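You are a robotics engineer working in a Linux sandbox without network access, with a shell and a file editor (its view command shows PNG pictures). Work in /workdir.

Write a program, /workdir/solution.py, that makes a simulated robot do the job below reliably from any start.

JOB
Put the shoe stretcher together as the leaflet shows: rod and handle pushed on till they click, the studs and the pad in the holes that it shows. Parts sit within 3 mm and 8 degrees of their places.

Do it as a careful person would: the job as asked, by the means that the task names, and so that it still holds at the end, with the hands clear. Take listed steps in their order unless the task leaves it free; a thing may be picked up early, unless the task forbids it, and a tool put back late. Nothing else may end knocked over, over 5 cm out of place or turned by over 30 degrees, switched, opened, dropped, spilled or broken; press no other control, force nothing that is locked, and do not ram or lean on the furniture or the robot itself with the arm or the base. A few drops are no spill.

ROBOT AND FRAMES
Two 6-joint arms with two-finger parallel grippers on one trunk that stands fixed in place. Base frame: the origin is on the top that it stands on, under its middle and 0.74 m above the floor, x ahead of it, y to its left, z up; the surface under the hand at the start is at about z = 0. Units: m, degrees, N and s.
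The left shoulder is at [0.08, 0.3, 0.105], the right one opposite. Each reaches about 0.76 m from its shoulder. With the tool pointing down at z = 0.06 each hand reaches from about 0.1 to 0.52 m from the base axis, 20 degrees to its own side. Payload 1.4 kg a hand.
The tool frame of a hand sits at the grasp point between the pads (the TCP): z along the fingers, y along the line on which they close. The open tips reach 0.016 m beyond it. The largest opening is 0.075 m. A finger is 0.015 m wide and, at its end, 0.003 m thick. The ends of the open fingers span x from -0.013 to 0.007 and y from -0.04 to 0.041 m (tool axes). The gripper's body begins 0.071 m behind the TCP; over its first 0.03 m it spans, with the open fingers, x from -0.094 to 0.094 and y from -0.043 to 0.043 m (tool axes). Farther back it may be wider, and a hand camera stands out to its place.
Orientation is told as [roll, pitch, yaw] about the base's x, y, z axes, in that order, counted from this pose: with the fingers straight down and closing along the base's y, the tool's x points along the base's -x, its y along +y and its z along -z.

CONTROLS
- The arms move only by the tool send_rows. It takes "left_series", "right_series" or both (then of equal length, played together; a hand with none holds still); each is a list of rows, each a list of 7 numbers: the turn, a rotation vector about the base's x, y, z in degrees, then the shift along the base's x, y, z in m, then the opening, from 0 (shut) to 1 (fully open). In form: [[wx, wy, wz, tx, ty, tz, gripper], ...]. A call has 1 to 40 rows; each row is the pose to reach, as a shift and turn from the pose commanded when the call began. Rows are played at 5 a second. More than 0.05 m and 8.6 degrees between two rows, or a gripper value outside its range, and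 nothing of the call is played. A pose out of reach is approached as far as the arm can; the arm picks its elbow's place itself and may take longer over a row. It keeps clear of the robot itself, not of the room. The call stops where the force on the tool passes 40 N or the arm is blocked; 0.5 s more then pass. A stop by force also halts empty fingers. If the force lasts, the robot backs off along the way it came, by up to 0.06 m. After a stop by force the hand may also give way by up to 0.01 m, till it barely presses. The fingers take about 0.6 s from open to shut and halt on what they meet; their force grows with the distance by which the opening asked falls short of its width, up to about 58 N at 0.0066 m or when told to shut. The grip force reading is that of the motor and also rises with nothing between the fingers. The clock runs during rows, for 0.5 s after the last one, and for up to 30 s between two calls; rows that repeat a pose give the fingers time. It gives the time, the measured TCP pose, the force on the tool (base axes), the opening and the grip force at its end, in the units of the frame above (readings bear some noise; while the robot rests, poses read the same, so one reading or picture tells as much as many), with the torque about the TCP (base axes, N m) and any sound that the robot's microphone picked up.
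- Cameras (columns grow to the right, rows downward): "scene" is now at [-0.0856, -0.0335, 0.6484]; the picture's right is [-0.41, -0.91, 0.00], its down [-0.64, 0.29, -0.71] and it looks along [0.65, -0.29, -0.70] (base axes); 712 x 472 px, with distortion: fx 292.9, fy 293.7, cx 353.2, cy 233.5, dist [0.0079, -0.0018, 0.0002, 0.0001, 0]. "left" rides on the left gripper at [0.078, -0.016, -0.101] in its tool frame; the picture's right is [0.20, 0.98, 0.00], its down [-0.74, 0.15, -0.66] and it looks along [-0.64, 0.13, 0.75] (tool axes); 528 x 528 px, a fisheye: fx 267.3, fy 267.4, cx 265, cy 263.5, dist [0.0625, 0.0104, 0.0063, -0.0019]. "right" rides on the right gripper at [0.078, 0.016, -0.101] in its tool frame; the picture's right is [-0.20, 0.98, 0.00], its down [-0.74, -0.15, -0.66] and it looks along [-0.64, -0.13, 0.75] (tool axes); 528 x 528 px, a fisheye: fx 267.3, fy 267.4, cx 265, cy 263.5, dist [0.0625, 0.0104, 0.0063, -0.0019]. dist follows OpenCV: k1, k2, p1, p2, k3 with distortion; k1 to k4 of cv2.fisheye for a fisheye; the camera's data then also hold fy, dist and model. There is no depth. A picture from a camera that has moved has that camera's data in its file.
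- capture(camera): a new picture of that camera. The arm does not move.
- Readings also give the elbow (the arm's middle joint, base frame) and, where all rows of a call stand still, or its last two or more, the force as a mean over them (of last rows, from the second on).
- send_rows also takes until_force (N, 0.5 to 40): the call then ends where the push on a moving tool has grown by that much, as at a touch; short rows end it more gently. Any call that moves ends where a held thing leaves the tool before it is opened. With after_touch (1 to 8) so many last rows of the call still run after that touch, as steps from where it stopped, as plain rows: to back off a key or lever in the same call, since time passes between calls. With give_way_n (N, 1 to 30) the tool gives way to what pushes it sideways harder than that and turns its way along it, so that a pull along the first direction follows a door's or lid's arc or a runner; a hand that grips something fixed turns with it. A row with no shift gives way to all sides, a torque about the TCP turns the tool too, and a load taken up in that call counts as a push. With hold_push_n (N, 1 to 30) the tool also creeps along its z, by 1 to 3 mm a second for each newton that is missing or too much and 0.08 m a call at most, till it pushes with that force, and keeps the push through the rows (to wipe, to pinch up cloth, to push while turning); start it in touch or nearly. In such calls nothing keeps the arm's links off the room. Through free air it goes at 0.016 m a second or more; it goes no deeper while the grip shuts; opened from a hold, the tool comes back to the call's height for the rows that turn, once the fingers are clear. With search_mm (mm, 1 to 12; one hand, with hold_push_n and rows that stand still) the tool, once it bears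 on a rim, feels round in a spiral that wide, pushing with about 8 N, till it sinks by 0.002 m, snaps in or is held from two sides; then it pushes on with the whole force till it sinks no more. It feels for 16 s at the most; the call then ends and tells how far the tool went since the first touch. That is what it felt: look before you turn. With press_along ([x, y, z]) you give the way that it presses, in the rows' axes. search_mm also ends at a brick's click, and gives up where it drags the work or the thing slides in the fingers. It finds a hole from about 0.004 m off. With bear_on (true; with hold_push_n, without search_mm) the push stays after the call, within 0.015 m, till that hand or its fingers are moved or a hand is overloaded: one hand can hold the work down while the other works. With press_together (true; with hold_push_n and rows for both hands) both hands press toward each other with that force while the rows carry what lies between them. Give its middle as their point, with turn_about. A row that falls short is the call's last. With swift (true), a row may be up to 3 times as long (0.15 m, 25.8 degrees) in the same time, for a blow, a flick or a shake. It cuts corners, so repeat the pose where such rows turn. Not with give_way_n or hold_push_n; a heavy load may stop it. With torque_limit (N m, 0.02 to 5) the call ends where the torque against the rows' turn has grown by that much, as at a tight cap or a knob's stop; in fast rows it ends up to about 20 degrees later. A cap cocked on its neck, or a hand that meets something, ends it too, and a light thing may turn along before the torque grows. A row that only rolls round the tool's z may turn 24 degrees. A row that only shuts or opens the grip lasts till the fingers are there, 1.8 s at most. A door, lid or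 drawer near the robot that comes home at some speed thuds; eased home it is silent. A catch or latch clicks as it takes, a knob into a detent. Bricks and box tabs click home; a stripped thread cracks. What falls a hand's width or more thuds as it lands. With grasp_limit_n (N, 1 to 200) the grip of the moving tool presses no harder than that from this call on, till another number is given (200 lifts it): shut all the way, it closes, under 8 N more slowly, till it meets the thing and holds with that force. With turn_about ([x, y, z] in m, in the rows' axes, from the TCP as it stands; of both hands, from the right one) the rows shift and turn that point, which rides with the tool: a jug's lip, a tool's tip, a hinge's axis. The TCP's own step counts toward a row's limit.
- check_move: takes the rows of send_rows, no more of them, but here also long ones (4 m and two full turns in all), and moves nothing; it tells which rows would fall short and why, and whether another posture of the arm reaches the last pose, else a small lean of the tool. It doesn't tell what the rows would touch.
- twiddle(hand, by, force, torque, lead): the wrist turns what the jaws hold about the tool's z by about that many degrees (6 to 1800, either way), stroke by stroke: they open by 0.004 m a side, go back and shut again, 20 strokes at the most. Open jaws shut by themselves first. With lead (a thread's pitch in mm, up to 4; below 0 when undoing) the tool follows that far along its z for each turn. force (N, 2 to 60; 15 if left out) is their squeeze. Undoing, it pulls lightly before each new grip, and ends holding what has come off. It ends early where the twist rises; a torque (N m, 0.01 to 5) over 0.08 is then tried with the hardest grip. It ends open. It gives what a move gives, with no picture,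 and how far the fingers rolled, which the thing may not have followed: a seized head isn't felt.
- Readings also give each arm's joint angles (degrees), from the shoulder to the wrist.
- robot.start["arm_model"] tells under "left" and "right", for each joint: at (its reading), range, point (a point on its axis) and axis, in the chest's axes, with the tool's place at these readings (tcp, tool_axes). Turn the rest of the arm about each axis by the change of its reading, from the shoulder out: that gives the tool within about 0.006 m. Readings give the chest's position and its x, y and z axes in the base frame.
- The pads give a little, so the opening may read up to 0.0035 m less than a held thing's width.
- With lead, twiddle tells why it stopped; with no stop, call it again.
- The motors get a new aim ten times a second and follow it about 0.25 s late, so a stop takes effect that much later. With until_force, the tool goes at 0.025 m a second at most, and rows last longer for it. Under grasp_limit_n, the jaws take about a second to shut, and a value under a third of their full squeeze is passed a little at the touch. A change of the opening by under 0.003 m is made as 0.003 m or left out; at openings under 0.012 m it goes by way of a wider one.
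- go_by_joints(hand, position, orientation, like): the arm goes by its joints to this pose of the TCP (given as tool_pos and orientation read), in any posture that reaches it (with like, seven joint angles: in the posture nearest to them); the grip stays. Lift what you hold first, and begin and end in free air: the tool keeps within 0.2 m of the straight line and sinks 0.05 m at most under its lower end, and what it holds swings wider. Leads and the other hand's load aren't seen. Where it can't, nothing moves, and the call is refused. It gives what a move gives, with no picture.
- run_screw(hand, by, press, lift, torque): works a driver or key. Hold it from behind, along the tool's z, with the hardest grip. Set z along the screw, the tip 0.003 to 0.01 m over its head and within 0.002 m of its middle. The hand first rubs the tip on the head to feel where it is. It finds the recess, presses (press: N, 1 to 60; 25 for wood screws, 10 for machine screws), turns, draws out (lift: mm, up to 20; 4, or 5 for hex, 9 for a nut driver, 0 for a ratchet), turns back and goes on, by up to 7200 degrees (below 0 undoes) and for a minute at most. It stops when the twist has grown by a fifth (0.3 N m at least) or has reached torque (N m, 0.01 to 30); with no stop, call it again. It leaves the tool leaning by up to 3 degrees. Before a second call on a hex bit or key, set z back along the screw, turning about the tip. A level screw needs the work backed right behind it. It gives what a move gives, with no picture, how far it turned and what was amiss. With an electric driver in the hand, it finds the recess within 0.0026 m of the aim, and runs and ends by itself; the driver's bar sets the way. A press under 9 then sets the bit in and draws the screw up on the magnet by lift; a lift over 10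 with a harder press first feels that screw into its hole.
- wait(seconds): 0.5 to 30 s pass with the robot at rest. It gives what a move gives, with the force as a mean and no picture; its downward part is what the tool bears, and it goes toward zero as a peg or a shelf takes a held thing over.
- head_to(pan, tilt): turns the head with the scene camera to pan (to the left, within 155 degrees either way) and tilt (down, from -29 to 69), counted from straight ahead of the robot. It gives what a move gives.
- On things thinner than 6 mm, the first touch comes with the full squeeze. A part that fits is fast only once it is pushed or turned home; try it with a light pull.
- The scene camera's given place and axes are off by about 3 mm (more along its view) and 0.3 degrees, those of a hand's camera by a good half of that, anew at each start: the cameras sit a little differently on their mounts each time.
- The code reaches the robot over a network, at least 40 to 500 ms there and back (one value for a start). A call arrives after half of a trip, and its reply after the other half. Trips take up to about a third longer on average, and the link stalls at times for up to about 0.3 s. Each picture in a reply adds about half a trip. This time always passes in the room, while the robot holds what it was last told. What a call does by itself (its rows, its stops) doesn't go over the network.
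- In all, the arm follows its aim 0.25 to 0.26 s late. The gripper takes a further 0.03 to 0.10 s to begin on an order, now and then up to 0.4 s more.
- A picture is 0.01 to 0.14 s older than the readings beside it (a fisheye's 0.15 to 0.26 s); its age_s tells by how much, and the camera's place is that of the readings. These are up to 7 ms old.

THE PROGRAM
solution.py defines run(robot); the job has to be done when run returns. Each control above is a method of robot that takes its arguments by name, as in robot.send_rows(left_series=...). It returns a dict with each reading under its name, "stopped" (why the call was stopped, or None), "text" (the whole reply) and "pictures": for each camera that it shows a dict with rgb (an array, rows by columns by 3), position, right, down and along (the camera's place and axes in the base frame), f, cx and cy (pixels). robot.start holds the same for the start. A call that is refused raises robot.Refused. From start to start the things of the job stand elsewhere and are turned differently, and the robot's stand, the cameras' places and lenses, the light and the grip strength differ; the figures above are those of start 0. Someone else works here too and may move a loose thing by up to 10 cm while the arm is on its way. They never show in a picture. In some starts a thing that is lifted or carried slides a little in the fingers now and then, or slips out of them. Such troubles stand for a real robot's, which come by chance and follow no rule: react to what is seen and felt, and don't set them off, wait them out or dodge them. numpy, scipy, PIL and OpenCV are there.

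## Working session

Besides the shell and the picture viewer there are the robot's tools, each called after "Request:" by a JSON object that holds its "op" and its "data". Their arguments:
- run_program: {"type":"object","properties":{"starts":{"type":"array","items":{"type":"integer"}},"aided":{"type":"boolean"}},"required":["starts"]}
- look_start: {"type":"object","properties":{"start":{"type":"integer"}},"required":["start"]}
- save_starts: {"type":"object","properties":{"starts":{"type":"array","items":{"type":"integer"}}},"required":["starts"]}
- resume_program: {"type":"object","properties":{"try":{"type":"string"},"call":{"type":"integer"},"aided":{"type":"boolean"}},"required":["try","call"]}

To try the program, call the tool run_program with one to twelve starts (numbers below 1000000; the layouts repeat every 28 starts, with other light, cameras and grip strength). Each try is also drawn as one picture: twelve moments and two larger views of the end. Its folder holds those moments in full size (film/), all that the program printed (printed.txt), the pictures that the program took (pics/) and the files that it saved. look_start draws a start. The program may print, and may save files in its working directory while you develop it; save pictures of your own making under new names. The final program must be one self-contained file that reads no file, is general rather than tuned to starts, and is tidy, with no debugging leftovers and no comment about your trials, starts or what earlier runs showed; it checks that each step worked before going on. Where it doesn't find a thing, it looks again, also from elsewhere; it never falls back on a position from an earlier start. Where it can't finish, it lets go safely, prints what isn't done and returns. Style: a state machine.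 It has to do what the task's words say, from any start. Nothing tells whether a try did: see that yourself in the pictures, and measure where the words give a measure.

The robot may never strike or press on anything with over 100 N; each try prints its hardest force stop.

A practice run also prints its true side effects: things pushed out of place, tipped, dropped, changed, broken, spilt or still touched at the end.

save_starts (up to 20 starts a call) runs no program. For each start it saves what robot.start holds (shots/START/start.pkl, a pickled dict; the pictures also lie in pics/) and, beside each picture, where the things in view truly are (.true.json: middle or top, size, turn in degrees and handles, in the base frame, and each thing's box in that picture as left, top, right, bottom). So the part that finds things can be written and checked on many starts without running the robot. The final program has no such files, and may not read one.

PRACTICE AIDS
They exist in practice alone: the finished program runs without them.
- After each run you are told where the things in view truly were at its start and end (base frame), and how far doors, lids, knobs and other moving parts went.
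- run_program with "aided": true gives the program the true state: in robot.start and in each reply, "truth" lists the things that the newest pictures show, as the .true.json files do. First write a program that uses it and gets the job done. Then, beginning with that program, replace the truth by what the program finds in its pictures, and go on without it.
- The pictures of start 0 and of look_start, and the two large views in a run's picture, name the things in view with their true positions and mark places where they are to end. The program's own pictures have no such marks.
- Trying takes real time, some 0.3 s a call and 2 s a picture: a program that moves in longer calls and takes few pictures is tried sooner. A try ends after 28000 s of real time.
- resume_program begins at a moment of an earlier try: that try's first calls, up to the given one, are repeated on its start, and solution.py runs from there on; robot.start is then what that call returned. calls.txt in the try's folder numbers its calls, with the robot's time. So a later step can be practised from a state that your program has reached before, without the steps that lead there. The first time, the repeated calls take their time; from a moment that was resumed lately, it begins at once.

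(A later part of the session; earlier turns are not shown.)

```bash
cd /workdir && cat src/e_plan.py src/d_motion.py
```

```text
# ---------------------------------------------------------------- planning

HOVER = 0.06  # the hand comes straight along its fingers from this far off
LIFT = 0.025
SHORT = 4 * MM  # the fingers need room beside a stud until it is this near its seat
FORK_OPENING = 0.056
LEAST_GAP = 0.5 * MM
REGRIP_COST = 3.0
SQUEEZE = 24
RACK_WAY, HOOK_PLAY = 0.03, 8 * MM
HAND_CORNERS = box((0.09, -0.09), (-0.03, 0.03), (-0.07,))
STAGES = [(0.13, 0.03), (0.13, 0.1), (0.19, 0.02), (0.19, 0.07), (0.25, 0.05), (0.19, 0.115), (0.07, 0.11), (0.0, 0.11)]


def backed_off(tool, distance):
    return tool @ shift(0, 0, -distance)


def raised(tool, height):
    return shift(0, 0, height) @ tool


def awkwardness(world, side, tools):
    """The cost of tool poses: for a leaning hand, joints near their limits and a stretched elbow."""
    room = joint_room(world.rough_joints(side, tools))
    cost = (np.maximum(1 - room / (12 * DEG), 0) ** 2).sum(-1) + 2 * np.maximum(1 - room[..., 2] / (45 * DEG), 0)
    cost += (np.arccos(np.clip(-tools[..., 2, 2], -1, 1)) / (55 * DEG)) ** 2 + (tools[..., 2, 1] / 0.5) ** 2
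    lowest = tools[..., 2, 3] + (tools[..., 2, :3] @ HAND_CORNERS.T).min(-1)
    return np.where((room.min(-1) > JOINT_MARGIN) & (lowest > -0.01), cost, np.inf)


def tightness(obstacles, tools, opening, room=4 * MM):
    """The cost of the least gap that the hand leaves in any of the poses."""
    gap = room
    for tool in tools:
        gap = obstacles.gap(obstacles.world.joints_for(obstacles.side, tool), opening, gap)
        if gap < LEAST_GAP:
            return math.inf
    return 0.5 * (1 - gap / room)


def cheapest(costs, extra_cost):
    """The (cost, index) that is least once extra_cost(index), which is slow and never below 0, is added."""
    best = (math.inf, None)
    for index in np.argsort(costs):
        if costs[index] >= best[0]:
            break
        best = min(best, (costs[index] + extra_cost(index), index), key=lambda entry: entry[0])
    return best


def likeness(grip, other):
    """1 for grips from the same direction, fading to 0 for others."""
    return math.exp(-(np.linalg.norm(turn_between(grip.tool, other.tool)) / (20 * DEG)) ** 2)


def holding_lean(world, side, q, push):
    """The fork's lean against a push. It presses along its fingers, so that the mat's friction takes a share."""
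    force = 0.8 * push * world.pose("toe")[:3, 0] - max(10, 4 + 0.55 * push) * EZ
    return lean_for(world, side, q, force, carry(world.hand_at(side, q), TIP_LENGTH * EZ))


def plan_fork(world, side):
    """The tool's pose in the toe block's frame at which the fingers stand like a fork before its nose."""
    toe, obstacles = world.pose("toe"), Obstacles(world, side, (*world.load(side), OTHER[side], OTHER[side] + " arm"))
    options = list(itertools.product(np.arange(-65, 66, 5) * DEG, (0, 1)))
    forks = np.array([shift(-0.139, 0, TIP_HALF_WIDTH * math.sin(abs(pitch)) - 0.020) @ turn(pitch * EY) @ FINGERS_DOWN
                      @ turn(flip * math.pi * EZ) @ shift(0, 0, -TIP_LENGTH) for pitch, flip in options])
    tools = np.stack([toe @ forks, backed_off(toe @ forks, HOVER)], axis=1)
    costs = awkwardness(world, side, tools).max(1) + [((pitch + 45 * DEG) / (22 * DEG)) ** 2 + flip for pitch, flip in options]

    def extra_cost(index):
        q = world.joints_for(side, tools[index, 0])
        return tightness(obstacles, tools[index], MAX_OPENING) + 3 * (not bearable(q, holding_lean(world, side, q, 30)))

    index = cheapest(costs, extra_cost)[1]
    return None if index is None else forks[index]


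def plan_view(world, side, point, shunned=()):
    """(cost, joint angles) for a good look at a point, from elsewhere than the `shunned` camera places."""
    outward = heading(point - SHOULDER[side])
    options = list(itertools.product(np.arange(-60, 61, 20) * DEG, np.arange(0, 61, 15) * DEG, (0.12, 0.17, 0.24, 0.32)))
    tools = np.array([backed_off(shift(point) @ turn((outward + yaw) * EZ) @ turn(-pitch * EY) @ FINGERS_DOWN, distance)
                      for yaw, pitch, distance in options])
    eyes = (tools @ world.hand_camera(side))[:, :3, 3]
    costs = awkwardness(world, side, tools) + [0.3 * yaw ** 2 + 8 * distance for yaw, _, distance in options]
    for place in shunned:
        costs += 3 * (np.linalg.norm(eyes - place, axis=1) < 0.08)
    obstacles = Obstacles(world, side, berth=2)
    blinds = [entry for entry in world.placed_solids() if entry[0] in ("leaflet", OTHER[side], OTHER[side] + " arm")]

    def extra_cost(index):
        free = obstacles.gap(world.joints_for(side, tools[index]), MAX_OPENING, 0.035) >= 0.035
        return 0 if free and not world.hidden(point[None], eyes[index], blinds)[0] else math.inf

    cost, index = cheapest(costs, extra_cost)
    return cost, None if index is None else world.joints_for(side, tools[index])


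def room_to_draw(world):
    """How far the board can be slid along its length toward the robot."""
    obstacles = Obstacles(world, "left", [*world.family("board"), "right", "right arm"])
    board = [(SHAPES["board"][1], raised(world.pose("board"), 4 * MM) @ shift(-way, 0, 0)) for way in np.arange(0, 0.1, 0.005)]
    return 0.005 * max(len(list(itertools.takewhile(lambda entry: obstacles.solids_gap([entry], 3 * MM) >= 3 * MM, board))) - 1, 0)


def plan_hook(world):
    """(side, tool pose in the rack's frame) that has a hand's shut fingers just behind the rod's nearer cradle."""
    rack, obstacles = world.pose("rack"), {side: Obstacles(world, side) for side in SIDES}
    options = [(side, shift(-0.043 + HOOK_PLAY + TIP_HALF_WIDTH, -0.0093, 0.013) @ turn(pitch * EY) @ FINGERS_DOWN
                @ shift(0, 0, -TIP_LENGTH)) for side in SIDES for pitch in np.arange(-10, 21, 10) * DEG]
    tools = [rack @ np.array([tool, shift(-RACK_WAY - HOOK_PLAY, 0, HOVER) @ tool]) for _, tool in options]
    costs = np.array([awkwardness(world, side, ends).max() for (side, _), ends in zip(options, tools)])
    index = cheapest(costs, lambda index: tightness(obstacles[options[index][0]], tools[index], 0))[1]
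    return None if index is None else options[index]


def squeezing_force(board, side, squeeze, push):
    return push * board[:3, 0] + squeeze * board[:3, 1] * (1 if side == "right" else -1)


def plan_squeeze(world, distance):
    """For each hand the pose, in the board's frame, at which its shut fingers touch the board's long edge."""
    board, ways = world.pose("board"), (0, distance / 2, distance)
    options = list(itertools.product(np.arange(-0.26, 0.1, 0.02), np.arange(-40, 41, 10) * DEG))
    poses = {side: np.array([shift(x, sign * (BOARD_WIDTH / 2 + 4 * MM), TIP_HALF_WIDTH * math.sin(abs(pitch)) - 0.0075)
                             @ turn(pitch * EY) @ FINGERS_DOWN @ shift(0, 0, -TIP_LENGTH) for x, pitch in options])
             for side, sign in zip(SIDES, (1, -1))}
    tools = {side: np.stack([board @ shift(way, 0, 0) @ poses[side] for way in ways], axis=1) for side in SIDES}
    costs = sum(awkwardness(world, side, tools[side]).max(1) for side in SIDES) + [3 * abs(x) for x, _ in options]
    obstacles = {side: Obstacles(world, side, ["board", OTHER[side], OTHER[side] + " arm"]) for side in SIDES}

    def extra_cost(index):
        cost = 0
        for side in SIDES:
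            ends = tools[side][index]
            cost += tightness(obstacles[side], [raised(tool, height) for tool in ends for height in (0.004, HOVER)], 0)
            for tool in ends:
                q, force = world.joints_for(side, tool), squeezing_force(board, side, SQUEEZE, 10 * np.sign(distance))
                cost += 2 * (not bearable(q, lean_for(world, side, q, force, carry(tool, TIP_LENGTH * EZ))))
        return cost

    index = cheapest(costs, extra_cost)[1]
    return None if index is None else {side: poses[side][index] for side in SIDES}


class Leg:
    """One carry of a part: the hand, the grip, the twin that is gripped, and where the part goes.

    goal: its pose on the mat in the board's frame or, if it `mounts`, its twin at the seat.
    fork: where the other hand has to stand meanwhile, or None.
    """

    def __init__(self, side, grip, twin, goal, mounts, fork):
        self.side, self.grip, self.twin, self.goal, self.mounts, self.fork = side, grip, twin, goal, mounts, fork


class Table:
    """The costs of holding a part in each of some poses, by each hand and grip.

    They begin as lower bounds; the slow check for room is made only where it matters.
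    """

    def __init__(self, world, poses, holds, sweep, extra_cost):
        self.poses, self.holds, self.sweep, self.extra_cost = np.array(poses), holds, sweep, extra_cost
        grips = np.array([grip.tool for _, grip in holds])
        self.costs = np.full((len(poses), len(holds)), np.inf)
        self.checked = np.zeros(self.costs.shape, bool)
        for side in SIDES:
            own = np.array([hand == side for hand, _ in holds])
            for row, pose in zip(self.costs, self.poses):
                row[own] = np.max([awkwardness(world, side, tools) for tools in sweep(pose @ grips[own])], axis=0)

    def check(self, place, hold):
        """Makes a cost exact; tells whether it was so already."""
        if self.checked[place, hold]:
            return True
        side, grip = self.holds[hold]
        self.costs[place, hold] += self.extra_cost(side, grip, self.sweep(self.poses[place] @ grip.tool))
        self.checked[place, hold] = True
        return False


class Planner:
    """Finds the cheapest way of a part to its seat, with stops on the mat to take it anew if need be.

    held: the (side, grip) that has the part already. failed: the (side, grip) that are to be avoided.
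    """

    def __init__(self, world, name, engaged=False, held=None, failed=()):
        self.world, self.name, self.part = world, name, PARTS[name]
        self.forks = {side: plan_fork(world, OTHER[side]) if self.part.on_rod else None for side in SIDES}
        self.obstacles = {side: Obstacles(world, side, (name, OTHER[side], OTHER[side] + " arm"), self.holder_solids(side))
                          for side in SIDES}
        self.seat = world.pose("toe") @ self.part.seat
        self.holds = list(itertools.product(SIDES, self.part.grips)) + [held] * (held is not None)
        self.efforts = np.array([grip.cost + sum(likeness(grip, other) for hand, other in failed if hand == side)
                                 for side, grip in self.holds])
        self.mount = Table(world, [self.seat @ twin for twin in self.part.twins], self.holds, self.mount_sweep, self.mount_cost)
        self.mount.costs[:, [not grip.mounts or (self.part.on_rod and self.forks[side] is None)
                             for side, grip in self.holds]] = np.inf
        self.pick = self.mount if engaged else self.top_table([world.pose(name) @ twin for twin in self.part.twins], True)
        if held:
            self.pick.costs[:], self.pick.checked[:] = np.inf, True
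            self.pick.costs[0, -1] = 0
        self.stage = None

    def holder_solids(self, side):
        if self.forks[side] is None:
            return []
        tool = self.world.pose("toe") @ self.forks[side]
        chain = self.world.true_chain(OTHER[side], self.world.joints_for(OTHER[side], tool))
        return [(solid, tool @ pose) for solid, pose in hand_solids(OTHER[side], FORK_OPENING)] + arm_solids(chain)

    def top_table(self, poses, given=False):
        """Where the part's pose or the grip is given and can't be chosen, the fingertips may have to touch the mat."""
        def extra_cost(side, grip, tools):
            cost = tightness(self.obstacles[side], tools, grip.opening(0.016))
            if math.isinf(cost) and (given or grip not in self.part.grips):
                height = 3 * MM if given else 6 * MM
                return 2 + tightness(self.obstacles[side], [raised(tool, height) for tool in tools], grip.opening(0.016))
            return cost

        return Table(self.world, poses, self.holds, lambda tool: [tool, raised(tool, LIFT), backed_off(tool, HOVER)], extra_cost)

    def mount_sweep(self, tool):
        axis = self.seat[:3, 0]
        return [shift(axis * SHORT * (not self.part.on_rod)) @ tool, shift(axis * (self.part.entry + 0.012)) @ tool,
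                backed_off(tool, 0.04)]

    def mount_cost(self, side, grip, tools):
        """Besides room, a mount needs a posture in which most of the part's push can be given."""
        world, other, q = self.world, OTHER[side], self.world.joints_for(side, tools[0])
        lean = lean_for(world, side, q, -self.seat[:3, 0], self.seat[:3, 3])

        def can_push(share):
            force = share * self.part.push
            if not (self.part.clicks and bearable(q, force * lean)):
                return bearable(q, force * lean)
            fork = world.joints_for(other, world.pose("toe") @ self.forks[side])
            return are_apart({side: q + force * lean, other: fork + holding_lean(world, other, fork, force)})

        share = max(itertools.takewhile(can_push, (0.25, 0.5, 0.7, 0.8, 0.9, 1)), default=0)
        return 8 * (1 - share) + tightness(self.obstacles[side], tools, grip.opening(0.008)) if share > 0.5 else math.inf

    def stages(self, rests):
        """The Table of the poses on the mat in which the part has room."""
        poses = [self.world.pose("board") @ shift(*place, 0) @ turn(yaw * DEG * EZ) @ rest
                 for place in STAGES for yaw in range(0, 360, 15) for rest in rests]
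        gaps = [self.obstacles["left"].solids_gap(part_solids(self.name, raised(pose, 7 * MM)), 6 * MM) for pose in poses]
        return self.top_table([pose for pose, gap in zip(poses, gaps) if gap >= 6 * MM])

    def chain(self, stops):
        """The cheapest way with so many stops, by the present costs: (cost, [(table, place, hold), ...])."""
        onward = [self.mount.costs.min(0) + self.efforts]
        for _ in range(stops):
            resting = (self.stage.costs + onward[-1]).min(1, keepdims=True) + REGRIP_COST
            onward.append((self.stage.costs + resting).min(0) + self.efforts)
        totals = self.pick.costs + onward.pop()
        place, hold = np.unravel_index(totals.argmin(), totals.shape)
        entries = [(self.pick, place, hold)]
        while onward:
            leaving = self.stage.costs + onward.pop()
            place = (self.stage.costs[:, hold] + leaving.min(1)).argmin()
            entries += [(self.stage, place, hold), (self.stage, place, leaving[place].argmin())]
            hold = entries[-1][2]
        return totals.min(), entries + [(self.mount, self.mount.costs[:, hold].argmin(), hold)]

    def first_leg(self):
        """The first Leg of the cheapest way, or None."""
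        self.cost, self.entries = math.inf, None
        for stops in range(1 if self.pick is self.mount else 4):
            if self.cost < (stops + 0.5) * REGRIP_COST:
                break
            if stops == 1:
                self.stage = self.stages(self.part.rests[:1 if is_usual(self.name, self.world.pose(self.name)) else None])
< truncated lines 280-314 >
... 1.5, -1.3, 1.2, 1.2, 1.2]) * DEG
FADING = [1, -0.9, 0.8, -0.7, 0.6, -0.52, 0.44, -0.36, 0.28, -0.2, 0.1, 0, 0]


class Trouble(Exception):
    """A step did not go as planned."""


class Crowding(Trouble):
    """The robot keeps its arms from coming any nearer to each other."""


class Obstacles:
    """All that an arm and its load must not touch. berth: how many times wider a gap to the other arm has to be."""

    def __init__(self, world, side, ignore=(), extra=(), berth=1):
        self.world, self.side = world, side
        self.load = [(solid, world.relative(name, side)) for name in world.load(side) if name not in ignore
                     for solid in SHAPES[name] if solid.opaque]
        solids = [(None, solid, np.eye(4)) for solid in (TABLE, *STAND)] + [(None, *entry) for entry in extra]
        solids += [(name, solid, pose) for name, solid, pose in world.placed_solids()
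                   if solid.opaque and name not in (*ignore, side + " arm") and world.root(name) != side]
        self.planes = [solid.planes @ inverse(pose) - [0, 0, 0, solid.margin] for _, solid, pose in solids]
        self.probes = [carry(pose, solid.probes) for _, solid, pose in solids]
        self.margins = [solid.margin for _, solid, _ in solids]
        self.weights = np.array([1 / berth if name in (OTHER[side], OTHER[side] + " arm") else 1 for name, _, _ in solids])
        self.all_planes = np.vstack(self.planes)
        self.firsts = np.cumsum([0] + [len(planes) for planes in self.planes[:-1]])

    def solids_gap(self, solids, enough):
        """The least distance of the placed solids from the obstacles, or `enough`."""
        centres = np.array([[*carry(pose, solid.centre), 1] for solid, pose in solids])
        least = np.maximum.reduceat(centres @ self.all_planes.T, self.firsts, axis=1)
        least -= np.array([[solid.radius + solid.margin] for solid, _ in solids])
        result = enough
        for i, j in zip(*np.nonzero(least * self.weights < enough)):
            solid, pose = solids[i]
            planes = self.planes[j] @ pose
            gap = (solid.probes @ planes[:, :3].T + planes[:, 3]).max(1).min() - solid.margin
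            if (gap - solid.radius) * self.weights[j] < result:
                inner = solid.clearance(carry(inverse(pose), self.probes[j])).min()
                result = min(result, min(gap, inner - solid.margin - self.margins[j]) * self.weights[j])
        return result

    def gap(self, q, opening, enough=TRAVEL_GAP):
        """The least distance of the arm, its hand and its load from anything, or `enough`."""
        if joint_room(q).min() < JOINT_MARGIN:
            return -1.0
        hand, chain = self.world.hand_at(self.side, q), self.world.true_chain(self.side, q)
        if np.cross(chain.points[4] - chain.points[0], chain.axes[1])[2] < WRIST_OUT:
            return -1.0
        limbs = arm_solids(chain)
        solids = [(solid, hand @ pose) for solid, pose in hand_solids(self.side, opening) + self.load]
        points = np.vstack([carry(pose, solid.corners) for solid, pose in solids])
        own = min(solid.clearance(carry(inverse(pose), points)).min() for solid, pose in limbs[:2])
        return min(own + 0.01, self.solids_gap(solids + limbs[2:], enough))


def dense(side, corners, length=ROW_LENGTH, angle=ROW_TURN):
    """Joint angles along straight lines from corner to corner, in short steps; without the first corner."""
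    path = []
    for start, end in zip(corners, corners[1:]):
        tools = [Chain(side, q).tool for q in np.linspace(start, end, 7)]
        steps = max(max(np.linalg.norm(step[3:]) / length, np.linalg.norm(step[:3]) / angle)
                    for step in map(step_between, tools, tools[1:]))
        path += list(np.linspace(start, end, 2 + int(6 * steps))[1:])
    return path


def find_route(obstacles, start, goal, opening, room, dice):
    """Corners of a way that leaves all things `room`, less only near its ends; or None."""
    side = obstacles.side
    ends = [(Chain(side, q).tool[:3, 3], obstacles.gap(q, opening) - 1.5 * MM) for q in (start, goal)]

    def is_free(corners):
        path = dense(side, corners, 0.015, 5 * DEG)[:-1]
        for i in sorted(range(len(path)), key=lambda i: i % 5):
            place = Chain(side, path[i]).tool[:3, 3]
            need = min(room, *(gap + 0.2 * np.linalg.norm(place - end) for end, gap in ends))
            if obstacles.gap(path[i], opening, need) < need:
                return False
        return True

    def raised(q, angle):
        return q - angle * np.eye(6)[1]

    if is_free([start, goal]):
        return [start, goal]
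    for first, last in ((3, 3), (6, 6), (12, 12), (0, 15), (15, 0), (22, 22)):
        corners = [start, raised(start, first * DEG), raised(goal, last * DEG), goal]
        if is_free(corners):
            return corners
    reached = [[start]], [[goal]]
    for attempt in range(300):
        near, far = reached[attempt % 2], reached[1 - attempt % 2]
        way = near[dice.integers(len(near))]
        corner = way[-1] + dice.normal(0, 18 * DEG, 6) * dice.uniform(0.2, 1.3)
        corner += dice.uniform(0, 0.4) * (far[0][0] - way[-1])
        if obstacles.gap(corner, opening) >= room and is_free([way[-1], corner]):
            near.append(way + [corner])
            for rest in sorted(far, key=lambda other: len(other) + np.abs(other[-1] - corner).sum())[:2]:
                if is_free([corner, rest[-1]]):
                    corners = near[-1] + rest[::-1]
                    return corners[::-1] if attempt % 2 else corners
    return None


def lean_for(world, side, q, force, point):
    """By how much an arm that stays at q has to be aimed past it to exert `force` at `point`."""
    return world.true_chain(side, q).torques(force, point) / STIFFNESS


def bearable(q, lean):
    return np.abs(lean).max() <= MOST_LEAN and joint_room(q + lean).min() > 0


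def are_apart(commands, gap=0.0):
    """Whether the robot takes a pair of commands: it keeps the arms apart where they are aimed, not where they are."""
    chains = {side: Chain(side, commands[side]) for side in SIDES}
    limbs = {side: arm_solids(chains[side])[1:] for side in SIDES}
    for side, chain in chains.items():
        solids = [(solid, chain.tool @ pose) for solid, pose in hand_solids(side, 0.03)] + limbs[side]
        points = np.vstack([carry(pose, solid.probes) for solid, pose in solids])
        if min(limb.clearance(carry(inverse(pose), points)).min() for limb, pose in limbs[OTHER[side]]) < gap:
            return False
    return True


class Rig:
    """The robot's controls, in terms of the world model.

    An arm's command is the sum of three sets of joint angles. aim: where it is to rest. bias: what
    makes up for its sag. lean: what makes it exert a force. width: that of a hand's load.
    """

    def __init__(self, robot):
        self.robot, self.world = robot, World(robot.start)
        self.aim, self.command = dict(self.world.joints), dict(self.world.joints)
        self.bias = {side: np.zeros(6) for side in SIDES}
        self.lean = {side: np.zeros(6) for side in SIDES}
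        self.asked_opening = {side: MAX_OPENING for side in SIDES}
        self.width = {side: 0.0 for side in SIDES}
        self.shakes = {side: 0 for side in SIDES}
        self.clicks = 0
        self.dice = np.random.default_rng(0)

    def call(self, control, **arguments):
        try:
            reply = getattr(self.robot, control)(**arguments)
        except self.robot.Refused as refusal:
            raise Trouble(f"{control} was refused: {refusal}") from None
        if "left_tool_pos" in reply:
            self.world.take_readings(reply)
        self.clicks += any(word in str(reply.get("heard")) for word in ("snap", "click"))
        return reply

    def dropper(self):
        """The hand whose fingers have shut on nothing since they took hold, or None."""
        return next((side for side in SIDES if self.width[side] and self.world.opening[side] < self.width[side] - 4.5 * MM), None)

    def rows(self, side, commands):
        start = Chain(side, self.command[side]).tool
        grip = float(np.clip(self.asked_opening[side] / MAX_OPENING, 0, 1))
        steps = [step_between(start, Chain(side, q).tool) for q in commands]
        return [[*map(float, step[:3] / DEG), *map(float, step[3:]), grip] for step in steps]

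    def send(self, commands):
        """Sends equally many joint commands to both arms, in as many calls as it takes."""
        lead = max(len(dense(side, [self.command[side], commands[side][0]])) for side in SIDES)
        commands = {side: [*np.linspace(self.command[side], way[0], lead + 1)[1:], *way[1:]] for side, way in commands.items()}
        count = 40 if max(np.ptp(way, axis=0).max() for way in commands.values()) < 50 * DEG else 22
        reply = self.call("send_rows", **{side + "_series": self.rows(side, commands[side][:count]) for side in SIDES})
        stopped, short = reply["stopped"], re.findall(r"(\w+) hand out of reach.*?row (\d+).*?short by ([\d.]+) m", reply["text"])
        before, self.command = self.command, {side: commands[side][:count][-1] for side in SIDES}
        if short:
            self.fall_short({side: [before[side], *commands[side]] for side in SIDES}, short)
        if stopped:
            self.command = dict(self.world.joints)
        # A fork that the toe block leaves also counts as a grip that is lost; that is no reason to stop.
        if short or self.dropper() or (stopped and "left the tool" not in stopped):
            for side in SIDES:
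                leaning = self.lean[side].any() and not stopped
                self.lean[side] = (self.command[side] - self.bias[side] - self.aim[side]) * leaning
                self.aim[side] = self.command[side] - self.bias[side] - self.lean[side]
            if "other arm" in reply["text"]:
                raise Crowding("the arms are in each other's way")
            raise Trouble(stopped or ("a pose is out of reach" if short else "a part has left the fingers"))
        if stopped:
            count = int(re.search(r"row (\d+)", stopped).group(1)) - 1
        if count < len(commands["left"]):
            self.send({side: way[count:] for side, way in commands.items()})

    def fall_short(self, commands, reports):
        """Takes back the commands to where a call ended that did not reach a row. reports: (side, row, metres)."""
        row = min(int(report[1]) for report in reports)
        self.command = {side: commands[side][row] for side in SIDES}
        for side, _, metres in reports:
            start, end = commands[side][row - 1:row + 1]
            length = np.linalg.norm((Chain(side, end).tool - Chain(side, start).tool)[:3, 3])
            self.command[side] = end + (start - end) * min(float(metres) / max(length, MM), 1)

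    def play(self, side, path):
        """Takes an arm's aim through a path of joint angles."""
        paths = {side: path, OTHER[side]: [self.aim[OTHER[side]]] * len(path)}
        self.aim[side] = path[-1]
        self.send({arm: [q + self.bias[arm] + self.lean[arm] for q in paths[arm]] for arm in SIDES})

    def set_opening(self, side, opening):
        self.asked_opening[side], self.width[side] = opening, 0.0
        self.play(side, [self.aim[side]] * 5)

    def exert(self, leans, aims=()):
        """Changes the arms' leans, and with them their aims, little by little."""
        self.lean.update(leans)
        self.aim.update(aims)
        goals = {side: self.aim[side] + self.bias[side] + self.lean[side] for side in SIDES}
        count = 2 + int(max(np.abs(goals[side] - self.command[side]).max() for side in SIDES) / (2 * DEG))
        self.send({side: [*np.linspace(self.command[side], goal, count)[1:], goal] for side, goal in goals.items()})

    def relax(self, sides=SIDES):
        leaning = [side for side in sides if self.lean[side].any()]
        if leaning:
            self.exert({side: np.zeros(6) for side in leaning})
        for side in leaning:
            self.world.loosen_arm(side, 0.3)

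    def joints_for(self, side, tool):
        q = self.world.joints_for(side, tool)
        if joint_room(q).min() < JOINT_MARGIN / 2:
            raise Trouble(f"the {side} hand can't reach its goal")
        return q

    def travel(self, side, goal):
        """Goes round all things to the joint angles `goal`."""
        world = self.world
        opening = world.opening[side] if self.width[side] else max(world.opening[side], self.asked_opening[side])
        for room, berth in ((TRAVEL_GAP, 2), (TRAVEL_GAP, 1), (TRAVEL_GAP / 2, 1), (TRAVEL_GAP / 5, 1)):
            corners = find_route(Obstacles(world, side, berth=berth), world.joints[side], goal, opening, room, self.dice)
            if corners:
                self.shakes[side] = 0
                return self.play(side, dense(side, [self.aim[side]] + corners[1:], room + 0.01) + [goal] * 3)
        raise Trouble(f"no free way for the {side} hand")

    def line(self, side, tools, step):
        """The path along which the hand goes straight from its aim to one pose after the other."""
        path = []
        for start, end in zip([self.world.hand_at(side, self.aim[side]), *tools], tools):
            way = step_between(start, end)
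            count = 1 + int(max(np.linalg.norm(way[:3]) / (4 * DEG), np.linalg.norm(way[3:]) / step))
            path += [self.joints_for(side, nudged(start, way * (i + 1) / count)) for i in range(count)]
        return path

    def move(self, side, *tools, step=0.012):
        path = self.line(side, tools, step)
        self.play(side, path + path[-1:] * 2)

    def settle(self, side, tool, strength=1.0):
        """Goes straight to a pose in free air, shakes the joints into place and learns their bias."""
        path = self.line(side, [tool], 0.012)
        self.shakes[side] = 1 if len(path) > 3 else self.shakes[side] + 1
        self.play(side, path + [path[-1] + k * strength * SHAKE for k in FADING])
        change = (self.aim[side] - self.world.joints[side]) * max(1 / self.shakes[side], 0.33)
        bias = np.clip(self.bias[side] + change, -MOST_BIAS, MOST_BIAS)
        self.aim[side], self.bias[side] = self.aim[side] + self.bias[side] - bias, bias

    def glide(self, side, *tools, step=1.5 * MM, strength=0.8):
        """Goes slowly straight through poses; the shaking keeps the joints from sticking and parts from jamming."""
        path = self.line(side, tools, step)
        shaken = [q + (-1) ** (len(path) - i) * strength * SHAKE for i, q in enumerate(path)]
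        self.play(side, shaken + [path[-1] + k * strength * SHAKE for k in FADING[2:]])

    def capture(self, camera):
        picture = Picture(camera, self.call("capture", camera=camera)["pictures"][camera])
        if camera in SIDES:
            self.world.learn_mount(picture)
        if self.world.is_known("board"):
            self.world.balance(picture)
        return picture
```

```bash
cd /workdir && sed -n 310,366p src/f_job.py; echo ......; sed -n 272,301p src/e_plan.py; echo ......; sed -n 1,16p src/d_motion.py
```

```text
    def survey(self):
        """Finds the board with what is on it and learns how each hand's camera truly looks."""
        rig, world, eyes = self.rig, self.world, self.eyes
        picture = rig.capture("scene")
        board = find_board(world, picture)
        for pan in (-40, 0, 40, -80, 80):
            if board is None:
                rig.call("head_to", pan=pan, tilt=50)
                picture = rig.capture("scene")
                board = find_board(world, picture)
        if board is None:
            self.problem = "the board is nowhere to be seen"
            return State.GIVE_UP
        world.place("board", None, board, spread([0, 0, 3], [10, 10, 0]))
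        world.balance(picture)
        world.place("rack", "board", shift(0, -0.09, 0), 2 * SLID)
        world.place("toe", "board", shift(-0.068, 0.04, 0.024), 3 * SLID)
        for name, pose in ON_RACK.items():
            world.place(name, "rack", pose, spread(0.7, [1, 0.5, 0.4]))
        world.fit(picture, ["board", "rack", "toe"])
        eyes.lost.add("heel")
        eyes.look("scene")
        eyes.locate_leaflet()
        for side in reversed(SIDES):
            joints = plan_view(world, side, carry(world.pose("toe"), [-0.06, 0, 0]))[1]
            if joints is not None:
                rig.travel(side, joints)
                self.look(side)
                eyes.locate_leaflet()
            self.park(side)
        eyes.look("scene")
        eyes.locate_leaflet()
        self.name = next(iter(PARTS))
        return State.CHOOSE

    def choose(self):
        """Takes up the first step of the leaflet that isn't done."""
        if self.held():
            return State.FIND if "toe" in self.eyes.lost else State.PLAN
        to_do = [name for name in PARTS if name not in self.home]
        self.name, self.leg = to_do[0] if to_do else "toe", None
        if self.eyes.lost & {"toe", "heel", self.name}:
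            return State.FIND
        if any(self.distance(name) > TOO_FAR for name in to_do) and room_to_draw(self.world) > 0.02:
            return State.DRAW_BOARD
        if self.name == "handle" and self.world.bodies["handle"].parent == "rack" and self.distance("handle") > FAR - 0.01:
            if self.world.relative("rack", "board")[0, 3] > -RACK_WAY / 2:
                return State.DRAW_RACK
        return State.PLAN if to_do else State.INSPECT

    def draw_board(self):
        """Brings the board within reach."""
        self.slide_board(-room_to_draw(self.world))
        return State.CHOOSE

    def draw_rack(self):
......
    def first_leg(self):
        """The first Leg of the cheapest way, or None."""
        self.cost, self.entries = math.inf, None
        for stops in range(1 if self.pick is self.mount else 4):
            if self.cost < (stops + 0.5) * REGRIP_COST:
                break
            if stops == 1:
                self.stage = self.stages(self.part.rests[:1 if is_usual(self.name, self.world.pose(self.name)) else None])
            while True:
                cost, entries = self.chain(stops)
                if cost >= self.cost:
                    break
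                if all([table.check(place, hold) for table, place, hold in entries]):
                    self.cost, self.entries = cost, entries
        if self.entries is None:
            return None
        (_, twin, hold), (table, place, _) = self.entries[:2]
        mounts = table is self.mount
        goal = self.part.twins[place] if mounts else inverse(self.world.pose("board")) @ table.poses[place]
        side, grip = self.holds[hold]
        return Leg(side, grip, self.part.twins[twin], goal, mounts, self.forks[side] if mounts else None)

    def last_leg(self):
        """The Leg that sets a held part down on the mat with the side up that is up now, or None."""
        table = self.stages([lying(self.name, shift(-self.world.pose(self.name)[:3, 3]) @ self.world.pose(self.name))])
        while np.isfinite(table.costs[:, -1].min()):
            place = table.costs[:, -1].argmin()
            if table.check(place, -1):
                return Leg(*self.holds[-1], np.eye(4), inverse(self.world.pose("board")) @ table.poses[place], False, None)
        return None
......


# ---------------------------------------------------------------- moving

OTHER = {"left": "right", "right": "left"}
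JOINT_MARGIN = 2 * DEG
ROW_LENGTH, ROW_TURN = 0.035, 6.5 * DEG
TRAVEL_GAP = 0.025
WRIST_OUT = 0.09  # nearer to the first joint's axis, the tool's pose hardly tells that joint's angle
MOST_LEAN = 29 * DEG  # an arm whose joint lies farther off its aim stops as blocked
MOST_BIAS = np.array([1.5, 2, 2, 4, 4, 4]) * DEG  # a joint that rests farther off is held back by something
# A joint sticks anywhere near its aim. Shaking the aim, ever less, leaves the joint in the middle.
SHAKE = np.array([0.6, 1.5, -1.3, 1.2, 1.2, 1.2]) * DEG
FADING = [1, -0.9, 0.8, -0.7, 0.6, -0.52, 0.44, -0.36, 0.28, -0.2, 0.1, 0, 0]
```

```bash
cd /workdir && cat dev/hooks.py; cat dev/L.sh dev/S.sh dev/ck.py; cat src/e2_eyes.py
```

```text
# ---- dev hooks
import pickle, time, os, sys, traceback
np.set_printoptions(suppress=True, linewidth=200, precision=1)
DEV = dict(n=0, calls=0, truth=[], save=True, t0=time.time(), stop=None)
CONF = {}
if os.path.exists('/workdir/dev/CONF.py'): exec(open('/workdir/dev/CONF.py').read())
TRUE_NAME = dict(toe='toe block', heel='heel block', rod='stretcher rod', spacer='spacer', handle='handle', pad='instep pad', stud1='stud', stud2='stud', stud3='stud', rack='rack')
CENTRE = dict(toe=(-.076, 0, -.002), heel=(.0273, 0, -.001), rod=(.0715, 0, 0), spacer=(.02, 0, 0), handle=(.0165, 0, 0), pad=(-.0005, 0, 0), stud1=(-.001, 0, 0), stud2=(-.001, 0, 0), stud3=(-.001, 0, 0), rack=(0, 0, .012))
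def true_thing(w, name):
    c = carry(w.pose(name), CENTRE[name])
    t = [x for x in DEV['truth'] if TRUE_NAME[name] in x['name']]
    return c, (min(t, key=lambda x: np.linalg.norm(np.array(x['centre']) - c)) if t else None)
def truth_err(w, name):
    if not w.is_known(name): return ''
    c, t = true_thing(w, name)
    if t is None: return ''
    return 'err%s' % ((c - t['centre']) @ w.pose('toe')[:3, :3] * 1e3)
def overlay(w, pic, k=2):
    im = cv2.resize(np.ascontiguousarray(pic.raw[..., ::-1].astype(np.uint8)), None, fx=k, fy=k, interpolation=cv2.INTER_CUBIC)
    cam = w.camera_pose(pic)
    for o in w.outlines(pic, [b.name for b in w.known()] + ['left', 'right']):
        off, sure = w.measure(pic, o, np.zeros((len(o.points), len(w.cov))), 2.5)
        for p, a, s in zip(pic.pixels(carry(inverse(cam), o.points)), off, sure):
            cv2.circle(im, tuple(int(round(v * k + (k - 1) / 2)) for v in p), 1 if k > 1 else 0, (0, 255, 0) if s > 0 and abs(a) < 1 else (0, 255, 255) if s > 0 else (255, 128, 0) if s < 0 else (0, 0, 255), -1)
    return im[::-1, ::-1] if pic.fisheye else im
class Spy:
    def __init__(s, robot):
        s.r = robot; s.start = robot.start; s.Refused = robot.Refused
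        DEV['truth'] = robot.start.get('truth', [])
    def __getattr__(s, name):
        def f(**k):
            DEV['calls'] += 1
            r = getattr(s.r, name)(**k)
            if r.get('truth'): DEV['truth'] = r['truth']
            if name != 'capture':
                DEV['reply'] = r
                odd = [l for l in r['text'].splitlines() if not l.startswith(('stops so far', 'clock', 'left_', 'right_', 'chest', 'head', 'truth', 'left joints allow', 'right joints allow'))]
                if odd: print('   [%d] %s !! %s' % (DEV['calls'], name, ' | '.join(odd)[:300]))
            else: DEV['last_capture'] = r
            return r
        return f
def dump_look(eyes, before, tag=''):
    w = eyes.world; job = DEV['job']
    DEV['n'] += 1
    extra = ''
    if job.name in PARTS and w.is_known(job.name):
        name = job.name
        extra = '| %s %s toe %s' % (name, truth_err(w, name), truth_err(w, 'toe'))
        if job.leg is not None and np.linalg.norm(job.off_seat(name)[1:]) < .03 and job.off_seat(name)[0] < PARTS[name].entry + .04:
            rel = inverse(job.seat_pose(name)) @ w.pose(name)
            extra += ' off%s tilt%s toe@%s %.1f bias%s' % (rel[:3, 3] / MM, rel[1:3, 0] / DEG, w.relative('toe', 'board')[:2, 3] / MM, heading(w.relative('toe', 'board')[:3, 0]) / DEG, job.rig.bias[job.leg.side] / DEG)
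        elif job.leg is not None and w.root(name) is None:
            extra += ' miss%s' % (carry(inverse(w.pose(name) @ job.leg.grip.tool), w.pose(job.leg.side)[:3, 3]) / MM)
    print(' '.join((' '.join(['%s%d [%d] %s' % (tag, DEV['n'], DEV['calls'], eyes.picture.camera[0]), ' '.join('%s %.2f/%d' % (n, v.share, v.telling) for n, v in eyes.matches.items() if v.telling > 9 and (v.share < .75 or n == job.name)), 'LOST%s' % sorted(eyes.lost) if eyes.lost else '', extra])).split()).join(['  ', '']).replace('[ ', '['))
    if DEV['save']:
        cv2.imwrite('o%03d.jpg' % DEV['n'], overlay(w, eyes.picture), [1, 85])
        pickle.dump(dict(before=before, after=w.snapshot(), joints=dict(w.joints), mount=w.mount, camera=eyes.picture.camera, reply=DEV['last_capture'], lost=set(eyes.lost), name=job.name), open('p%03d.pkl' % DEV['n'], 'wb'))
def state_before(w):
    return pickle.dumps((w.snapshot(), dict(w.joints), dict(w.opening), dict(w.colours)))
_look = Eyes.look
def look(self, camera, *a, **k):
    before = state_before(self.world)
    r = _look(self, camera, *a, **k)
    dump_look(self, before, 'look ' if r else 'BADlook ')
    return r
Eyes.look = look
_search = Eyes.search
def search(self, name):
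    before = state_before(self.world)
    r = _search(self, name)
    dump_look(self, before, 'search %s %s %s ' % (name, r, truth_err(self.world, name)))
    return r
Eyes.search = search
_locate = Eyes.locate_leaflet
def locate(self):
    _locate(self)
    t = [x for x in DEV['truth'] if 'leaflet' in x['name']]; P = self.world.pose('leaflet')
    if t: print('   leaflet off', (P[:2, 3] - t[0]['centre'][:2]) @ P[:2, :2] / MM, '%.0f' % ((heading(P[:3, 0]) / DEG - t[0]['yaw'] + 180) % 360 - 180))
Eyes.locate_leaflet = locate
_follow = Eyes.follow
def follow(self, name, prior, *a):
    old = self.world.bodies[name].local
    r = _follow(self, name, prior, *a)
    if r is not prior: print('   followed', name, step_between(old, self.world.bodies[name].local) / ([DEG] * 3 + [MM] * 3))
    return r
Eyes.follow = follow
_exert = Rig.exert
def exert(self, leans, aims=()):
    w = self.world; t0 = {s: w.pose(s) for s in leans}
    _exert(self, leans, aims)
    R = DEV['job'].seat_pose(DEV['job'].name)[:3, :3] if not aims and DEV['job'].name in PARTS else w.pose('board')[:3, :3]
    if aims: print('   tips z', *[carry(w.pose(s), TIP_LENGTH * EZ)[2].round(4) for s in SIDES], end='')
    print('   exert', *[x for s in leans for x in (s[0], '%.0fdeg' % (np.abs(leans[s]).max() / DEG), (w.pose(s)[:3, 3] - t0[s][:3, 3]) @ R / MM, 'F', np.array(DEV['reply'][s + '_ft_force']) @ R)])
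Rig.exert = exert
_first = Planner.first_leg
def first_leg(self):
    leg = _first(self); w = self.world
    print('   plan cost %.1f' % self.cost)
    for tb, pl, h in self.entries or []:
        side, g = self.holds[h]; rel = inverse(w.pose('board')) @ tb.poses[pl]; tool = tb.poses[pl] @ g.tool
        print('     ', side, 'c %.1f g %.1f' % (tb.costs[pl, h], g.cost), g.point / MM, 'tilt %.0f' % (math.acos(-tool[2, 2]) / DEG), 'q', np.round(w.joints_for(side, tool) / DEG).astype(int), 'at', rel[:2, 3] / MM, 'yaw %.0f' % (heading(rel[:3, 0]) / DEG))
    return leg
Planner.first_leg = first_leg
_step = Job.step
def step(self, state):
    DEV['job'] = self
    checkpoint(self, state)
    print('%s %s [call %d, %.0f s, clock %.0f]' % (state.name, self.name, DEV['calls'], time.time() - DEV['t0'], DEV.get('reply', {}).get('clock', 0)), flush=True)
    if time.time() - DEV['t0'] > CONF.get('seconds', 2400) or sum(self.setbacks.values()) > CONF.get('setbacks', 4) or self.misses > CONF.get('misses', 6) or CONF.get('stop', lambda j, s: 0)(self, state):
        print('DEV STOP'); return State.DONE
    n = sum(self.setbacks.values())
    r = _step(self, state)
    if sum(self.setbacks.values()) > n: print('  TROUBLE', self.problem)
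    if state in (State.DRAW_BOARD, State.RETURN_BOARD): print('   drawn %.0f' % (self.drawn / MM), [(x['centre'], x['yaw']) for x in DEV['truth'] if 'board' in x['name']], self.world.pose('board')[:2, 3] / MM)
    if state is State.INSPECT: print('   final', {n: self.off_seat(n).round(4).tolist() for n in PARTS})
    if state is State.TAKE and self.leg: print('   closed %.1f for %.1f' % (self.world.opening[self.leg.side] / MM, self.leg.grip.width / MM))
    return r
Job.step = step
def checkpoint(job, st):
    w = job.world
    own = {k: v for k, v in job.__dict__.items() if k not in ('rig', 'world', 'eyes', 'leg', 'failed')}
    own['problem'] = str(own['problem'])
    leg = job.leg and dict(job.leg.__dict__, grip=job.leg.grip.__dict__)
    state = dict(snap=w.snapshot(), world={k: v for k, v in w.__dict__.items() if k not in ('bodies', 'errors', 'cov')}, rig={k: v for k, v in job.rig.__dict__.items() if k not in ('robot', 'world')},
                 job=own, leg=leg, lost=job.eyes.lost, calls=DEV['calls'], n=DEV['n'], state=st.name)
    pickle.dump(state, open('ck%03d_%s.pkl' % (DEV['calls'], st.name), 'wb'))
def restored(robot, path):
    state = pickle.load(open(path, 'rb'))
    first = pickle.load(open('/workdir/shots/0/start.pkl', 'rb'))
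    spy = Spy(robot); spy.start = first
    job = Job(spy); w = job.world
    w.restore(state['snap']); w.__dict__.update(state['world'])
    job.rig.__dict__.update(state['rig'])
    if 'command' not in state['rig']: job.rig.command = {s: job.rig.aim[s] + job.rig.lean[s] for s in SIDES}
    job.__dict__.update(state['job']); job.eyes.lost = state['lost']
    if state['leg']:
        job.leg = Leg.__new__(Leg); job.leg.__dict__.update(state['leg'])
        job.leg.grip = Grip.__new__(Grip); job.leg.grip.__dict__.update(state['leg']['grip'])
    DEV.update(calls=state['calls'], n=state['n'], job=job)
    return job, State[state['state']]
def run(robot):
    if os.path.exists('/workdir/dev/RESUME') and robot.start.get('clock', 1) > 0:
        job, state = restored(robot, open('/workdir/dev/RESUME').read().strip())
    else:
        job, state = Job(Spy(robot)), State.SURVEY
    if 'main' in CONF: return CONF['main'](job, state)
    while state is not State.DONE:
        state = job.step(state)
#!/bin/bash
# L.sh run start [from to]: short log
f=$(printf "/workdir/runs/%03d_start%s/printed.txt" $1 $2)
sed -e 's/ bias\[.*//' -e 's/toe err\[[^]]*\]//' -e 's/ toe@.*//' $f | cut -c1-170 | sed -n "${3:-1},${4:-\$}p"
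#!/bin/bash
# S.sh run: troubles and outcome of each start
for d in $(printf "/workdir/runs/%03d_start*" $1); do echo "== $(basename $d)"; grep -nE 'TROUBLE|!!|followed|BADlook|search|Not done|put together|DEV STOP|Error|Traceback' $d/printed.txt | grep -v 'heard: snap$' | sed -e 's/ bias\[.*//' -e 's/toe err\[[^]]*\]//' -e 's/ toe@.*//' | cut -c1-${2:-130} | head -${3:-14}; grep -E '^[A-Z_]+ ' $d/printed.txt | awk '$1=="ENGAGE"{e[$2]++} $1=="PUT_DOWN"{p[$2]++} {last=$0} END{for(k in e) if(e[k]>1) printf "%s engages %d; ",k,e[k]; for(k in p) printf "%s staged %d; ",k,p[k]; print last}'; done
exec(open('/workdir/dev/load.py').read())
exec(open('/workdir/dev/hooks.py').read())
class Dummy:
    start={};Refused=Exception
def job_at(run,name):
    f=sorted(glob.glob(rundir(run)+'/ck%s*.pkl'%name))[-1]
    return restored(Dummy(),f)


# ---------------------------------------------------------------- looking

REACHES = (40, 24, 14, 8, 4, 2.5, 2.5)
SLID = spread([0, 0, 1], [1, 1, 0])  # a thing on a level top may shift and turn a little
PUSHED = spread([0, 0, 8], [10, 10, 0])
SLIPPED = spread([3, 8, 3], [4, 0.5, 4])  # in the fingers
LYING = spread([0.7, 0.7, 6], [3, 3, 0.3])
LEAFLET_TURNS = np.arange(-14, 15, 2) * DEG
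LEAFLET_PLACES = box(np.arange(-0.1, 0.101, 0.008), np.arange(0.266, 0.37, 0.005), (-MAT_HEIGHT,))


class Eyes:
    """Takes pictures and keeps the world model true to them. lost: things that are not where they were."""

    def __init__(self, rig):
        self.rig, self.world = rig, rig.world
        self.lost = set()
        self.picture, self.matches = None, {}
        self.leaflet_scores = -np.add.outer((LEAFLET_TURNS / (4 * DEG)) ** 2,
                                            (((LEAFLET_PLACES - [0, 0.29, 0]) / [0.03, 0.015, 1]) ** 2).sum(1))

    def fit(self, fresh=(), start=None):
        """Fits all known things. A load is fitted only while `fresh`: it shows the same in every picture."""
        world, camera = self.world, self.picture.camera
        names = [body.name for body in world.known() if body.name != "leaflet"]
        passive = [member for name in self.lost if world.is_known(name) for member in world.family(name)]
        if camera in SIDES:
            passive += [name for name in world.load(camera) if name not in fresh]
            names += [camera] * (self.rig.asked_opening[camera] > 0 and not self.rig.lean[camera].any())
        return world.fit(self.picture, names, REACHES, passive, start)

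    def total(self, matches, name):
        return sum((matches[member] for member in self.world.family(name)), Match())

    def scenery(self, matches):
        """How well a picture is matched at all: by the board alone, or with the things on it."""
        return max(matches["board"], self.total(matches, "board"), key=lambda match: (match.confirms(), match.share))

    def look(self, camera, fresh=()):
        """Corrects the model by a new picture; tells whether the picture could be matched."""
        world = self.world
        self.picture = self.rig.capture(camera)
        prior = world.snapshot()
        self.matches = self.fit(fresh)
        if self.scenery(self.matches).share < 0.75:
            self.try_other_starts(prior, fresh)
        if not self.scenery(self.matches).confirms():
            world.restore(prior)
            self.matches = {name: Match() for name in self.matches}
            return False
        for name in ("toe", "rack", *PARTS):
            if world.is_known(name) and world.bodies[name].parent != "toe":
                prior = self.follow(name, prior, fresh)
        return True

    def try_other_starts(self, prior, fresh):
        """A camera's place may be too far off for the search for edges to take hold at once."""
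        world = self.world
        best = world.snapshot()
        for _ in range(10):
            world.restore(prior)
            start = self.rig.dice.multivariate_normal(np.zeros(len(world.cov)), world.cov, check_valid="ignore")
            matches = self.fit(fresh, start)
            if sum(matches.values(), Match()).agreed > sum(self.matches.values(), Match()).agreed:
                self.matches, best = matches, world.snapshot()
                if self.scenery(matches).share > 0.85:
                    break
        world.restore(best)

    def follow(self, name, prior, fresh):
        """Tries whether a thing that matches badly has moved a little, else counts it lost. Gives the prior to go on with."""
        world, match = self.world, self.total(self.matches, name)
        held = world.root(name) in SIDES
        if name not in self.lost and match.telling >= 15 and match.share < (0.9 if held else 0.7):
            best = world.snapshot()
            world.restore(prior)
            world.loosen(name, SLIPPED if held else PUSHED)
            loosened = world.snapshot()
            matches = self.fit((*fresh, name))
            trial = self.total(matches, name)
            if trial.confirms() and trial.agreed > 1.15 * match.agreed + 5:
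                self.matches, match, prior = matches, trial, loosened
            else:
                world.restore(best)
        large = name == "toe" or (held and PARTS[name].on_rod)
        if name != "rack" and match.refutes(45 if large else 15, 0.25 if held else 0.4):
            self.lost.add(name)
        elif match.confirms() and match.share > 0.8:
            self.lost.discard(name)
        return prior

    def locate_leaflet(self):
        """Puts the leaflet where, beside the board, it fits this picture and the earlier ones best."""
        world, board = self.world, self.world.pose("board")
        attitudes = [turn((heading(board[:3, 0]) + angle) * EZ) for angle in LEAFLET_TURNS]
        places, free = carry(board, LEAFLET_PLACES), open_view(world, self.picture, ["leaflet"])
        self.leaflet_scores += score_poses(world, self.picture, free, "leaflet", attitudes, places, 0.006)
        row, column = np.unravel_index(self.leaflet_scores.argmax(), self.leaflet_scores.shape)
        world.place("leaflet", None, shift(places[column]) @ attitudes[row], spread(0, 0))

    def patches(self, name, count=3):
        """The places where the last picture may show a thing, likeliest first."""
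        free = open_view(self.world, self.picture, (name, *self.lost))
        return likely_places(self.world, self.picture, free, SHAPES[name][PARTS[name].key if name in PARTS else 0], count)

    def search(self, name):
        """Searches the last picture for a thing that lies on a level top; tells whether it was found for sure."""
        world, solid = self.world, SHAPES[name][0]
        rests = PARTS[name].rests if name in PARTS else [lying(name, np.eye(4), half) for half in (0, 1)]
        free = open_view(world, self.picture, (name, *self.lost))
        turns = np.arange(0, 2 * math.pi, np.clip(solid.thickness / solid.radius / 4, 3 * DEG, 15 * DEG))
        attitudes, poses = [turn(angle * EZ) @ rest for rest in rests for angle in turns], []
        for _, place in self.patches(name):
            places, best = grid(place, 0.012 + 0.6 * solid.thickness, 0.002 + solid.thickness / 50), []
            scores = score_poses(world, self.picture, free, name, attitudes, places, 0.003)
            for row in np.argsort(-scores.max(1)):
                pose = shift(places[scores[row].argmax()]) @ attitudes[row]
                if len(best) < (4 if poses else 10) and all(unlike(name, pose, other) for other in best):
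                    best.append(pose)
            poses += best
        guesses = [("board", inverse(world.pose("board")) @ pose, LYING if name in PARTS else 2 * SLID,
                    1 if is_usual(name, pose) else 0.7) for pose in poses]
        guesses += [("toe", pose, spread(3, 1.5), 1) for pose in part_way_on(name)]
        guesses += [("rack", ON_RACK[name], spread(3, 4 * np.abs(ON_RACK[name][0, :3]) + 1.5), 1.3)] if name in ON_RACK else []
        prior, trials = world.snapshot(), []
        for parent, local, leeway, weight in guesses:
            world.place(name, parent, local, leeway)
            match = world.fit(self.picture, [name], REACHES[2:])[name]
            corners = carry(inverse(world.camera_pose(self.picture)) @ world.pose(name), solid.corners)
            if self.picture.shows(self.picture.pixels(corners)).mean() > 0.8:
                trials.append(((2 * match.agreed - match.telling) * weight, match, world.pose(name), world.snapshot()))
            world.restore(prior)
        if not trials:
            return False
        score, match, pose, state = max(trials, key=lambda trial: trial[0])
        rivals = [trial[0] for trial in trials if unlike(name, pose, trial[2])]
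        if not match.confirms() or match.share < 0.7 or score < 1.15 * max(rivals, default=0):
            return False
        world.restore(state)
        self.lost.discard(name)
        return True


def part_way_on(name):
    """The poses, in the toe block's frame, of a part on its way to its seat; the rod may hang in the hole's mouth."""
    part = PARTS.get(name)
    poses = [part.seat @ shift(left, 0, 0) for left in np.arange(0, part.entry, 7 * MM)] if part else []
    return poses + [shift(-3 * MM, 0, 0) @ turn(8 * DEG * EY)] * (name == "rod")


def is_usual(name, pose):
    """Whether a thing has the side up that it usually has."""
    return name not in PARTS or (pose @ inverse(PARTS[name].rests[0]))[2, 2] > 0.9


def unlike(name, pose, other):
    """Whether two poses of a thing differ by more than a fit can make up for."""
    key = SHAPES[name][0].centre
    if np.linalg.norm(carry(pose, key) - carry(other, key)) > 0.012:
        return True
    if name == "spacer":
        return abs(pose[:3, 0] @ other[:3, 0]) < math.cos(25 * DEG)
    askew = angle_between(pose[:3, 0], other[:3, 0]) > 25 * DEG
    return askew or (name == "heel" and angle_between(pose[:3, 2], other[:3, 2]) > 25 * DEG)
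```

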